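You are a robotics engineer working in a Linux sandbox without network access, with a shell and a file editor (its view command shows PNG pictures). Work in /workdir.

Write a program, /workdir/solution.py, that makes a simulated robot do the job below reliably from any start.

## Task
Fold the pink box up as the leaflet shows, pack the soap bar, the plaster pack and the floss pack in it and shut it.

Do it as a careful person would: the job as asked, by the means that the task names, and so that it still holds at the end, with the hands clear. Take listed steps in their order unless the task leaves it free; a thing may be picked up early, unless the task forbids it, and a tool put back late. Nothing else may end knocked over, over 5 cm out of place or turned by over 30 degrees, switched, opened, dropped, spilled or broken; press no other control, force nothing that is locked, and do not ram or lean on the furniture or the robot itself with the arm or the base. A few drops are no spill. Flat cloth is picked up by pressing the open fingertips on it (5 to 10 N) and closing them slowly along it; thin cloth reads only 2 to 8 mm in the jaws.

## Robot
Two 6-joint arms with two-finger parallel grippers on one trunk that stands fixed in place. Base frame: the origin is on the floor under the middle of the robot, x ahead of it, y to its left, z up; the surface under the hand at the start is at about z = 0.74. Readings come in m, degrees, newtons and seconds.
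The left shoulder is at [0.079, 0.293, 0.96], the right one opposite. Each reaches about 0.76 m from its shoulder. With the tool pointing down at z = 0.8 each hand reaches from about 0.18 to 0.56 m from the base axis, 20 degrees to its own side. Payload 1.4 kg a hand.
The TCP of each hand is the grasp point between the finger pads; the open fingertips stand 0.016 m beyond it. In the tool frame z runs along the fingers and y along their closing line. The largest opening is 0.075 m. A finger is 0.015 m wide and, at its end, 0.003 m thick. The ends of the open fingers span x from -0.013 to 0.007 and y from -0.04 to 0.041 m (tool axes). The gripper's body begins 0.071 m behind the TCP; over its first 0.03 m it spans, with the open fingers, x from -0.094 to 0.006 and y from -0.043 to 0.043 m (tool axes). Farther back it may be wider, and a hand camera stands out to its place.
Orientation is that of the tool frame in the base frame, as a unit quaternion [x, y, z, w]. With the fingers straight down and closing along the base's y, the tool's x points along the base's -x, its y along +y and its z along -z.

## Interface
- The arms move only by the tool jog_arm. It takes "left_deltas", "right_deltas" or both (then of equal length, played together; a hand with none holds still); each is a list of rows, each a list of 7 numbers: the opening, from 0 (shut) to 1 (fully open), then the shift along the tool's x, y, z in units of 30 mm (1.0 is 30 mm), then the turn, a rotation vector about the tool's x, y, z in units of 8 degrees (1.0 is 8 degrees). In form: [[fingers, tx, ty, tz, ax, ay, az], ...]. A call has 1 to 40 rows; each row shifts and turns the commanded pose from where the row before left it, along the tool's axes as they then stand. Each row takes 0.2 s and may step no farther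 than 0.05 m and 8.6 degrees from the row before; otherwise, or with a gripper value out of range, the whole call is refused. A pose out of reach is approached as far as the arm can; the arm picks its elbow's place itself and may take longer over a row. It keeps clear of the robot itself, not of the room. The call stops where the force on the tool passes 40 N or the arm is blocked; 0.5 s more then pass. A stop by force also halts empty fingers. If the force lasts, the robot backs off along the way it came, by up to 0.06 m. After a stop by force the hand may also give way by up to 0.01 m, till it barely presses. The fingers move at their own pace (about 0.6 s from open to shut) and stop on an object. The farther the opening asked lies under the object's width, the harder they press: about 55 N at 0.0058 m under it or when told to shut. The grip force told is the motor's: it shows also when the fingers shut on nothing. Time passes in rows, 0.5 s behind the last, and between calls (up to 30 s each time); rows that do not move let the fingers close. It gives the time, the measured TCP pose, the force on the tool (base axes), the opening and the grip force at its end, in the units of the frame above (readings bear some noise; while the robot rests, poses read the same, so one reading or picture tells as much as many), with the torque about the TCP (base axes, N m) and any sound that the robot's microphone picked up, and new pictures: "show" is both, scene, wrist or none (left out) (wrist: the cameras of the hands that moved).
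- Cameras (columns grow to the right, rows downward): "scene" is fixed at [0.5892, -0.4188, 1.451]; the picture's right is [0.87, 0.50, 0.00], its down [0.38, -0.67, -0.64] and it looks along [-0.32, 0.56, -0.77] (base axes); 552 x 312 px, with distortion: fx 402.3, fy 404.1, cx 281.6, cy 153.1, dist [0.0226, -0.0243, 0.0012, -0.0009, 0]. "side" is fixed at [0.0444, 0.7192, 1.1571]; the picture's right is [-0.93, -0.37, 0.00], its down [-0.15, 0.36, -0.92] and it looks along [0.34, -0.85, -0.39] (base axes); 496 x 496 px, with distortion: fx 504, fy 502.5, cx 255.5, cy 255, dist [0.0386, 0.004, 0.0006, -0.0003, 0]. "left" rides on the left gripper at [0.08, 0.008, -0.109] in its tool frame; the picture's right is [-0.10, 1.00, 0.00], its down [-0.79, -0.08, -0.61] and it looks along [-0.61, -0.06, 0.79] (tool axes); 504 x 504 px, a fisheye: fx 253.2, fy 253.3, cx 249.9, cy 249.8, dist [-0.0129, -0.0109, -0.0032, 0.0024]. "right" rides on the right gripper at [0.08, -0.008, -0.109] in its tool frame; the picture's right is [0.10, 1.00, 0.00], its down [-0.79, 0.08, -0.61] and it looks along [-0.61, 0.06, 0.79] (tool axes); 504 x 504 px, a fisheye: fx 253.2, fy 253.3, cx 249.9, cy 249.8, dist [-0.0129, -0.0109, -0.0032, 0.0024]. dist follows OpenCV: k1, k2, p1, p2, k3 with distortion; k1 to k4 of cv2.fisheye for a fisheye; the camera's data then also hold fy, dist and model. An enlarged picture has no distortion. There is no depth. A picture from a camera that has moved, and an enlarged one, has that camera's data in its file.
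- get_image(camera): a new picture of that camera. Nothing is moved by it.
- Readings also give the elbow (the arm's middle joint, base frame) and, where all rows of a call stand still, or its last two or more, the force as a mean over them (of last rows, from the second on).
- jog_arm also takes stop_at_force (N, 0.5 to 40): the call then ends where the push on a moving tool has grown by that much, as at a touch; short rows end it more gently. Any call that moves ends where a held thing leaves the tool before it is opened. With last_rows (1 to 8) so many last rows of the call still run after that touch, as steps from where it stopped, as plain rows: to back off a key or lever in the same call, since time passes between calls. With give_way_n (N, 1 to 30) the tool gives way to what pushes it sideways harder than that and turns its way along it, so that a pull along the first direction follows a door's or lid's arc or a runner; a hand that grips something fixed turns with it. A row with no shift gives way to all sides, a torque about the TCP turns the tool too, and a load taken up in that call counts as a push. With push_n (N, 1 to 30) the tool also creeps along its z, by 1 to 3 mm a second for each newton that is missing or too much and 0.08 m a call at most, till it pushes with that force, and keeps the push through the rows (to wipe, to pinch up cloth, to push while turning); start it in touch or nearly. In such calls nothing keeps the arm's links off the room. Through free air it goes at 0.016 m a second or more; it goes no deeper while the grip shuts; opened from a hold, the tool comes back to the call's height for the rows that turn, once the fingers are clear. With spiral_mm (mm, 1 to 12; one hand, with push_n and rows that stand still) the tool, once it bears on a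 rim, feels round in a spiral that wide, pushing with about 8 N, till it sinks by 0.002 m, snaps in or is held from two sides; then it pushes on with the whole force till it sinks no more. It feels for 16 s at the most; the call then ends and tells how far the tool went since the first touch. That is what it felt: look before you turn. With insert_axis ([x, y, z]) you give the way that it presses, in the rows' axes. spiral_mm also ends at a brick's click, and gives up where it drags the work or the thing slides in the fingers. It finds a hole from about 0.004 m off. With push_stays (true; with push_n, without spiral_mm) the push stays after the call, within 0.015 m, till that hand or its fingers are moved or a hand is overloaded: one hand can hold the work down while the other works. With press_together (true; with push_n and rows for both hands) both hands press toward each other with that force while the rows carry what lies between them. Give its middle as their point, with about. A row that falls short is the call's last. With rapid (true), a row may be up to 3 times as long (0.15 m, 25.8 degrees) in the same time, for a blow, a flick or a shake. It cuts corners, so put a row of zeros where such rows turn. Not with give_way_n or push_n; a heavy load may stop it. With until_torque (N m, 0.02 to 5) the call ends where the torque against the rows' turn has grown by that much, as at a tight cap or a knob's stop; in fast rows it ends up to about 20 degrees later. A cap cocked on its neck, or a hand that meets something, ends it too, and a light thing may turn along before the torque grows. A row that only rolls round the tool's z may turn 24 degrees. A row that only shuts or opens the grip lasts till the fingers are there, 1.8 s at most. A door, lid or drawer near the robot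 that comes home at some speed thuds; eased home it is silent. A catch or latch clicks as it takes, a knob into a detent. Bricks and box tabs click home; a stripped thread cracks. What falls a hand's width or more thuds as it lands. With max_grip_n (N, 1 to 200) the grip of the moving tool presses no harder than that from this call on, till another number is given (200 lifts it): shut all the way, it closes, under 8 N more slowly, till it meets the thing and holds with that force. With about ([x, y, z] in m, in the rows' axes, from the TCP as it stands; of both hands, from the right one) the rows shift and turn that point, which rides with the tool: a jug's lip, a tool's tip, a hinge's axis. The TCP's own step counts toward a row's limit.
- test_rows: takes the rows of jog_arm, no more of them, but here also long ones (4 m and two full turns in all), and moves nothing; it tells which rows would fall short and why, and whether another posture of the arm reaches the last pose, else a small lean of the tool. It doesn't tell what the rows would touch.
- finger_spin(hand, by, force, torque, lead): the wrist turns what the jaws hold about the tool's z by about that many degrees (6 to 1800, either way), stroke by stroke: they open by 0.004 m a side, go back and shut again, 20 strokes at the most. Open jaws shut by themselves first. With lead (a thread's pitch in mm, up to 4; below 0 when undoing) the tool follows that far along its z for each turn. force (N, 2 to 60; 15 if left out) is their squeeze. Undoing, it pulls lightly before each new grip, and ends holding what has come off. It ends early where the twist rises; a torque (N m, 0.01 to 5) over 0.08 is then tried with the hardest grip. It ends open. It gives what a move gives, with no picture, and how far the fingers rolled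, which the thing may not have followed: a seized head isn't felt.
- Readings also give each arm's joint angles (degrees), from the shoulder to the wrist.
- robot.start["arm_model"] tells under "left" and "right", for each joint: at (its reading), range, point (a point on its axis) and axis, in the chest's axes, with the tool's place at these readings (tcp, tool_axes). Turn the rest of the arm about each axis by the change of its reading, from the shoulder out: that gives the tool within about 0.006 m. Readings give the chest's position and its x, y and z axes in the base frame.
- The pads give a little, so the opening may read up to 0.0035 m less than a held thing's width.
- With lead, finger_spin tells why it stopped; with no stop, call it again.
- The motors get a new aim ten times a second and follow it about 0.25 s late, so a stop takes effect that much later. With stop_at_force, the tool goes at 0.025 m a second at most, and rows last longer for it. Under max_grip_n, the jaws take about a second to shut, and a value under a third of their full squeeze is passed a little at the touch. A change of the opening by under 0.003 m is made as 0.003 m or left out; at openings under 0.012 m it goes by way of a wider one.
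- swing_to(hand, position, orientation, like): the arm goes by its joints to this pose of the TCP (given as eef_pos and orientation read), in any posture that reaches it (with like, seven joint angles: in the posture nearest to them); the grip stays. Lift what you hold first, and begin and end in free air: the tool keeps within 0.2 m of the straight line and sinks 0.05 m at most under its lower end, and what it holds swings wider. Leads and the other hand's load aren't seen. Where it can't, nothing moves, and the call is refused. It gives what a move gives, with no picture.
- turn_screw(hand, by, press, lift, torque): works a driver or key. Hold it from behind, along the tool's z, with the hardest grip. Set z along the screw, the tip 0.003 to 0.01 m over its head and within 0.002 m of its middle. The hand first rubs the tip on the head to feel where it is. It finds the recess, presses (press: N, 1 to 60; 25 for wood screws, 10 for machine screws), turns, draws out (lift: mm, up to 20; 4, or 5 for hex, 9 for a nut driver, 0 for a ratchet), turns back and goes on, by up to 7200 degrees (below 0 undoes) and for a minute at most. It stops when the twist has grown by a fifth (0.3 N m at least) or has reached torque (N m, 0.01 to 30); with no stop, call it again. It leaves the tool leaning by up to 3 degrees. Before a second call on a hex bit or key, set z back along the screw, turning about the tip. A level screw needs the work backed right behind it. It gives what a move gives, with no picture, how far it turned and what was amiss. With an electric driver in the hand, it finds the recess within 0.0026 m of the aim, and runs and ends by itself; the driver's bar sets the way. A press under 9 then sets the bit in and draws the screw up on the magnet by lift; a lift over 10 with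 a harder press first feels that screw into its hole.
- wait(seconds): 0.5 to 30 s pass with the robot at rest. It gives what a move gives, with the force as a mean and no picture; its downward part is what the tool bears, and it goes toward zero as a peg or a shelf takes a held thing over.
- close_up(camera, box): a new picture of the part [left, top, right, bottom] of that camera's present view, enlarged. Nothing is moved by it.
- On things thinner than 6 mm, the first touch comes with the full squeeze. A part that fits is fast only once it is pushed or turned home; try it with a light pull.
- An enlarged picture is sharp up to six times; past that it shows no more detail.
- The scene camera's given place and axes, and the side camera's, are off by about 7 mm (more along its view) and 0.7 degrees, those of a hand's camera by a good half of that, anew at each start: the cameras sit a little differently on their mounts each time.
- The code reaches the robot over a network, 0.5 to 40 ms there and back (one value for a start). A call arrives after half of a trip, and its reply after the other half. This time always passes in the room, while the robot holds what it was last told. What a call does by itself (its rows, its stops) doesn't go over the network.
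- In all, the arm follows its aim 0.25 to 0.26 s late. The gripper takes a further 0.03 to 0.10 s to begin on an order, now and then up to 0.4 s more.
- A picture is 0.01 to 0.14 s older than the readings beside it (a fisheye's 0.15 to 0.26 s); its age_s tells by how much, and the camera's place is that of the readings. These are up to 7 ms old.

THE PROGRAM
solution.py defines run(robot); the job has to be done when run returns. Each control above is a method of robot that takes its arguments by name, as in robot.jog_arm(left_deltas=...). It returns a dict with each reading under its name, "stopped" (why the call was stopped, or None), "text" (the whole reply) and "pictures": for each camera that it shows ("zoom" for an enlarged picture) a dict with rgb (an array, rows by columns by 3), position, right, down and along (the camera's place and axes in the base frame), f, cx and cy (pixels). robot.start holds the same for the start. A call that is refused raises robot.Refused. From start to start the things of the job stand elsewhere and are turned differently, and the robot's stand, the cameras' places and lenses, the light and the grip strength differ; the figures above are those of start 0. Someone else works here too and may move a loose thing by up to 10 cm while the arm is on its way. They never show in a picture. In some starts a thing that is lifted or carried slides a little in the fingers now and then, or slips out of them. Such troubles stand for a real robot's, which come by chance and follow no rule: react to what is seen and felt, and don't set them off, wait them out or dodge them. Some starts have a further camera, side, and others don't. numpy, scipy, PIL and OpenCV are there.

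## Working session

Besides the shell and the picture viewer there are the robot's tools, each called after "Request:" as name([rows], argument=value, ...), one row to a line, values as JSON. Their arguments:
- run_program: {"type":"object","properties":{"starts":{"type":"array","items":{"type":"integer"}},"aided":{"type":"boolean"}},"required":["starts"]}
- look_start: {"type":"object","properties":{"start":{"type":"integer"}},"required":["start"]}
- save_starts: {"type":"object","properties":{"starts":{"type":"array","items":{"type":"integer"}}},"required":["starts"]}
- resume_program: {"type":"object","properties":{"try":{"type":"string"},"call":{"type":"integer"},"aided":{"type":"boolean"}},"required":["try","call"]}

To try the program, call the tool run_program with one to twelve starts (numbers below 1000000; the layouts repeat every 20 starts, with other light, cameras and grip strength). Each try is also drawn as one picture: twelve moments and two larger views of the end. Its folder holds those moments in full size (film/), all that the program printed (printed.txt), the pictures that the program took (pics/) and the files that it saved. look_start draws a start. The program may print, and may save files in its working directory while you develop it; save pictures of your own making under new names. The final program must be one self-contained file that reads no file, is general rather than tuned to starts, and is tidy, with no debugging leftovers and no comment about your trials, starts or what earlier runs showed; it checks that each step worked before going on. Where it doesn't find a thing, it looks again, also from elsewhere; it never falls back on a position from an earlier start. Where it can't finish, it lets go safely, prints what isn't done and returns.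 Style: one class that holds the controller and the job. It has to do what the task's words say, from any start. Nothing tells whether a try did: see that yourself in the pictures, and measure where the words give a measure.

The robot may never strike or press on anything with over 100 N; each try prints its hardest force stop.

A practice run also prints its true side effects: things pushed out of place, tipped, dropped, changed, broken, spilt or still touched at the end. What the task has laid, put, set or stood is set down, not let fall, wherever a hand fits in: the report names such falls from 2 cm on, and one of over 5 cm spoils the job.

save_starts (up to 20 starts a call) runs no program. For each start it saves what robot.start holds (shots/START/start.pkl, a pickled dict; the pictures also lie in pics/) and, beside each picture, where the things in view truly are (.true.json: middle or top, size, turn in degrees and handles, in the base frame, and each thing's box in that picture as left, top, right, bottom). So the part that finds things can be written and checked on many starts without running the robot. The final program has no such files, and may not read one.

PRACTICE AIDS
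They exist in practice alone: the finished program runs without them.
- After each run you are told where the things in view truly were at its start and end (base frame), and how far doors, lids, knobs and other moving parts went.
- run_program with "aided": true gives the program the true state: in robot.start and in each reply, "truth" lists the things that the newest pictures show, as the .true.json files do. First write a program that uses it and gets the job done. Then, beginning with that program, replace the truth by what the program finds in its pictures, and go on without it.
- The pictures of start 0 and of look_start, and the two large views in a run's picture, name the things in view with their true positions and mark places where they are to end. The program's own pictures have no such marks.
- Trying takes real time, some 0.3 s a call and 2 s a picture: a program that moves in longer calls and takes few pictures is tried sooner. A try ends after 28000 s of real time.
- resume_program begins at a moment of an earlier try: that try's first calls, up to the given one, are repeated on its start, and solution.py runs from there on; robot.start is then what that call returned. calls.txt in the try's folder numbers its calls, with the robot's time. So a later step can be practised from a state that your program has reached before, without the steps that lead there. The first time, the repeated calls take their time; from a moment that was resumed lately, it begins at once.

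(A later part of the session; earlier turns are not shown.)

View /tmp/end110.png

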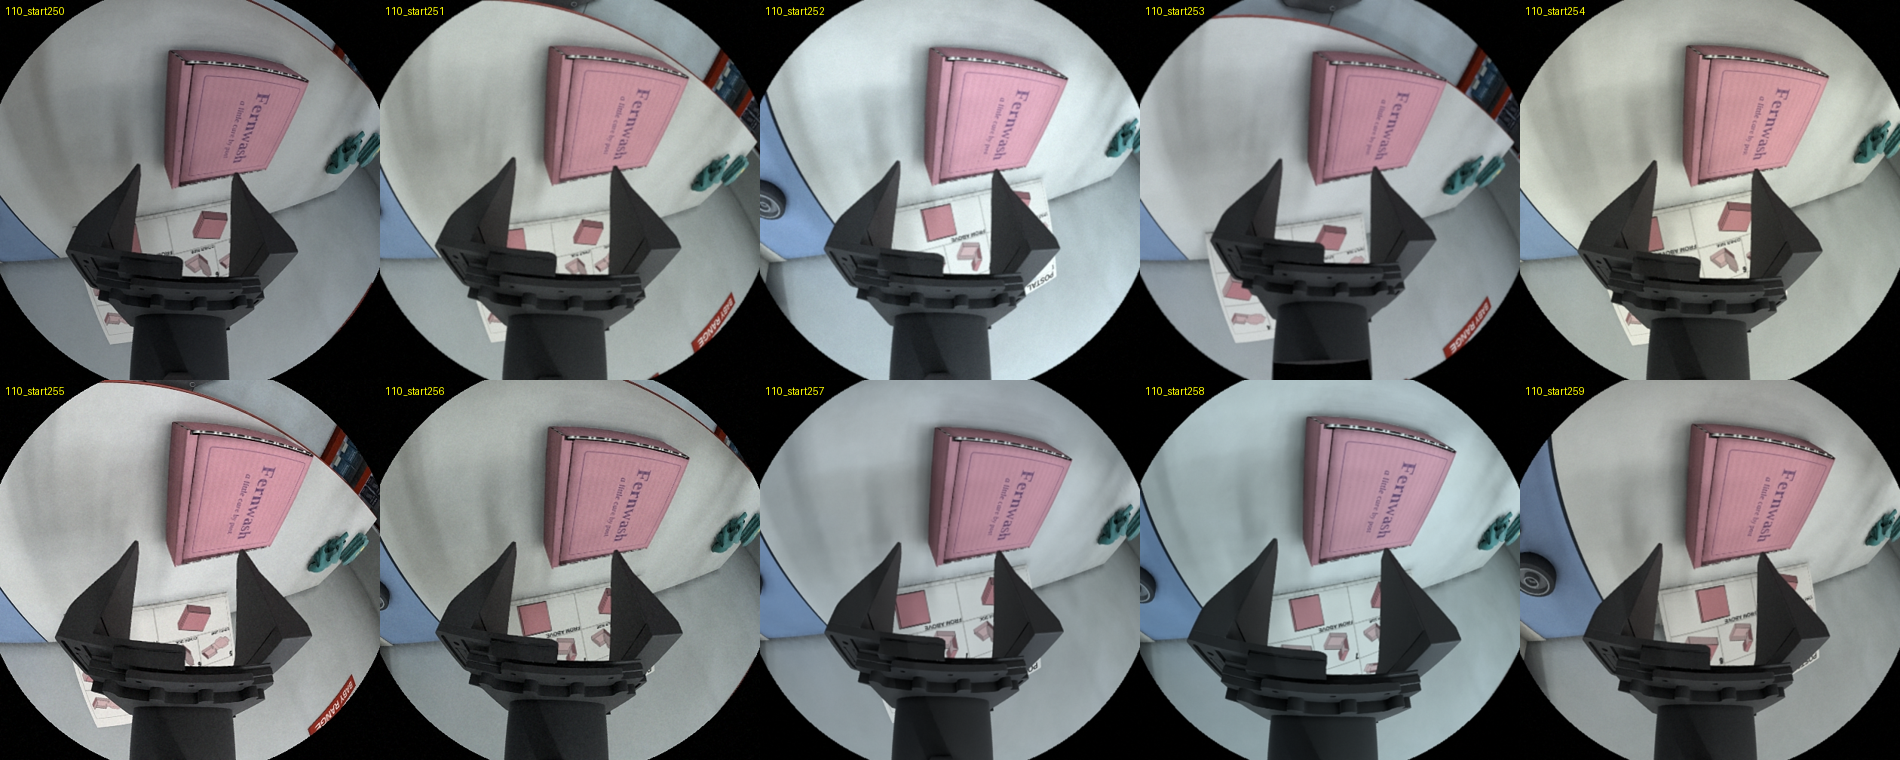

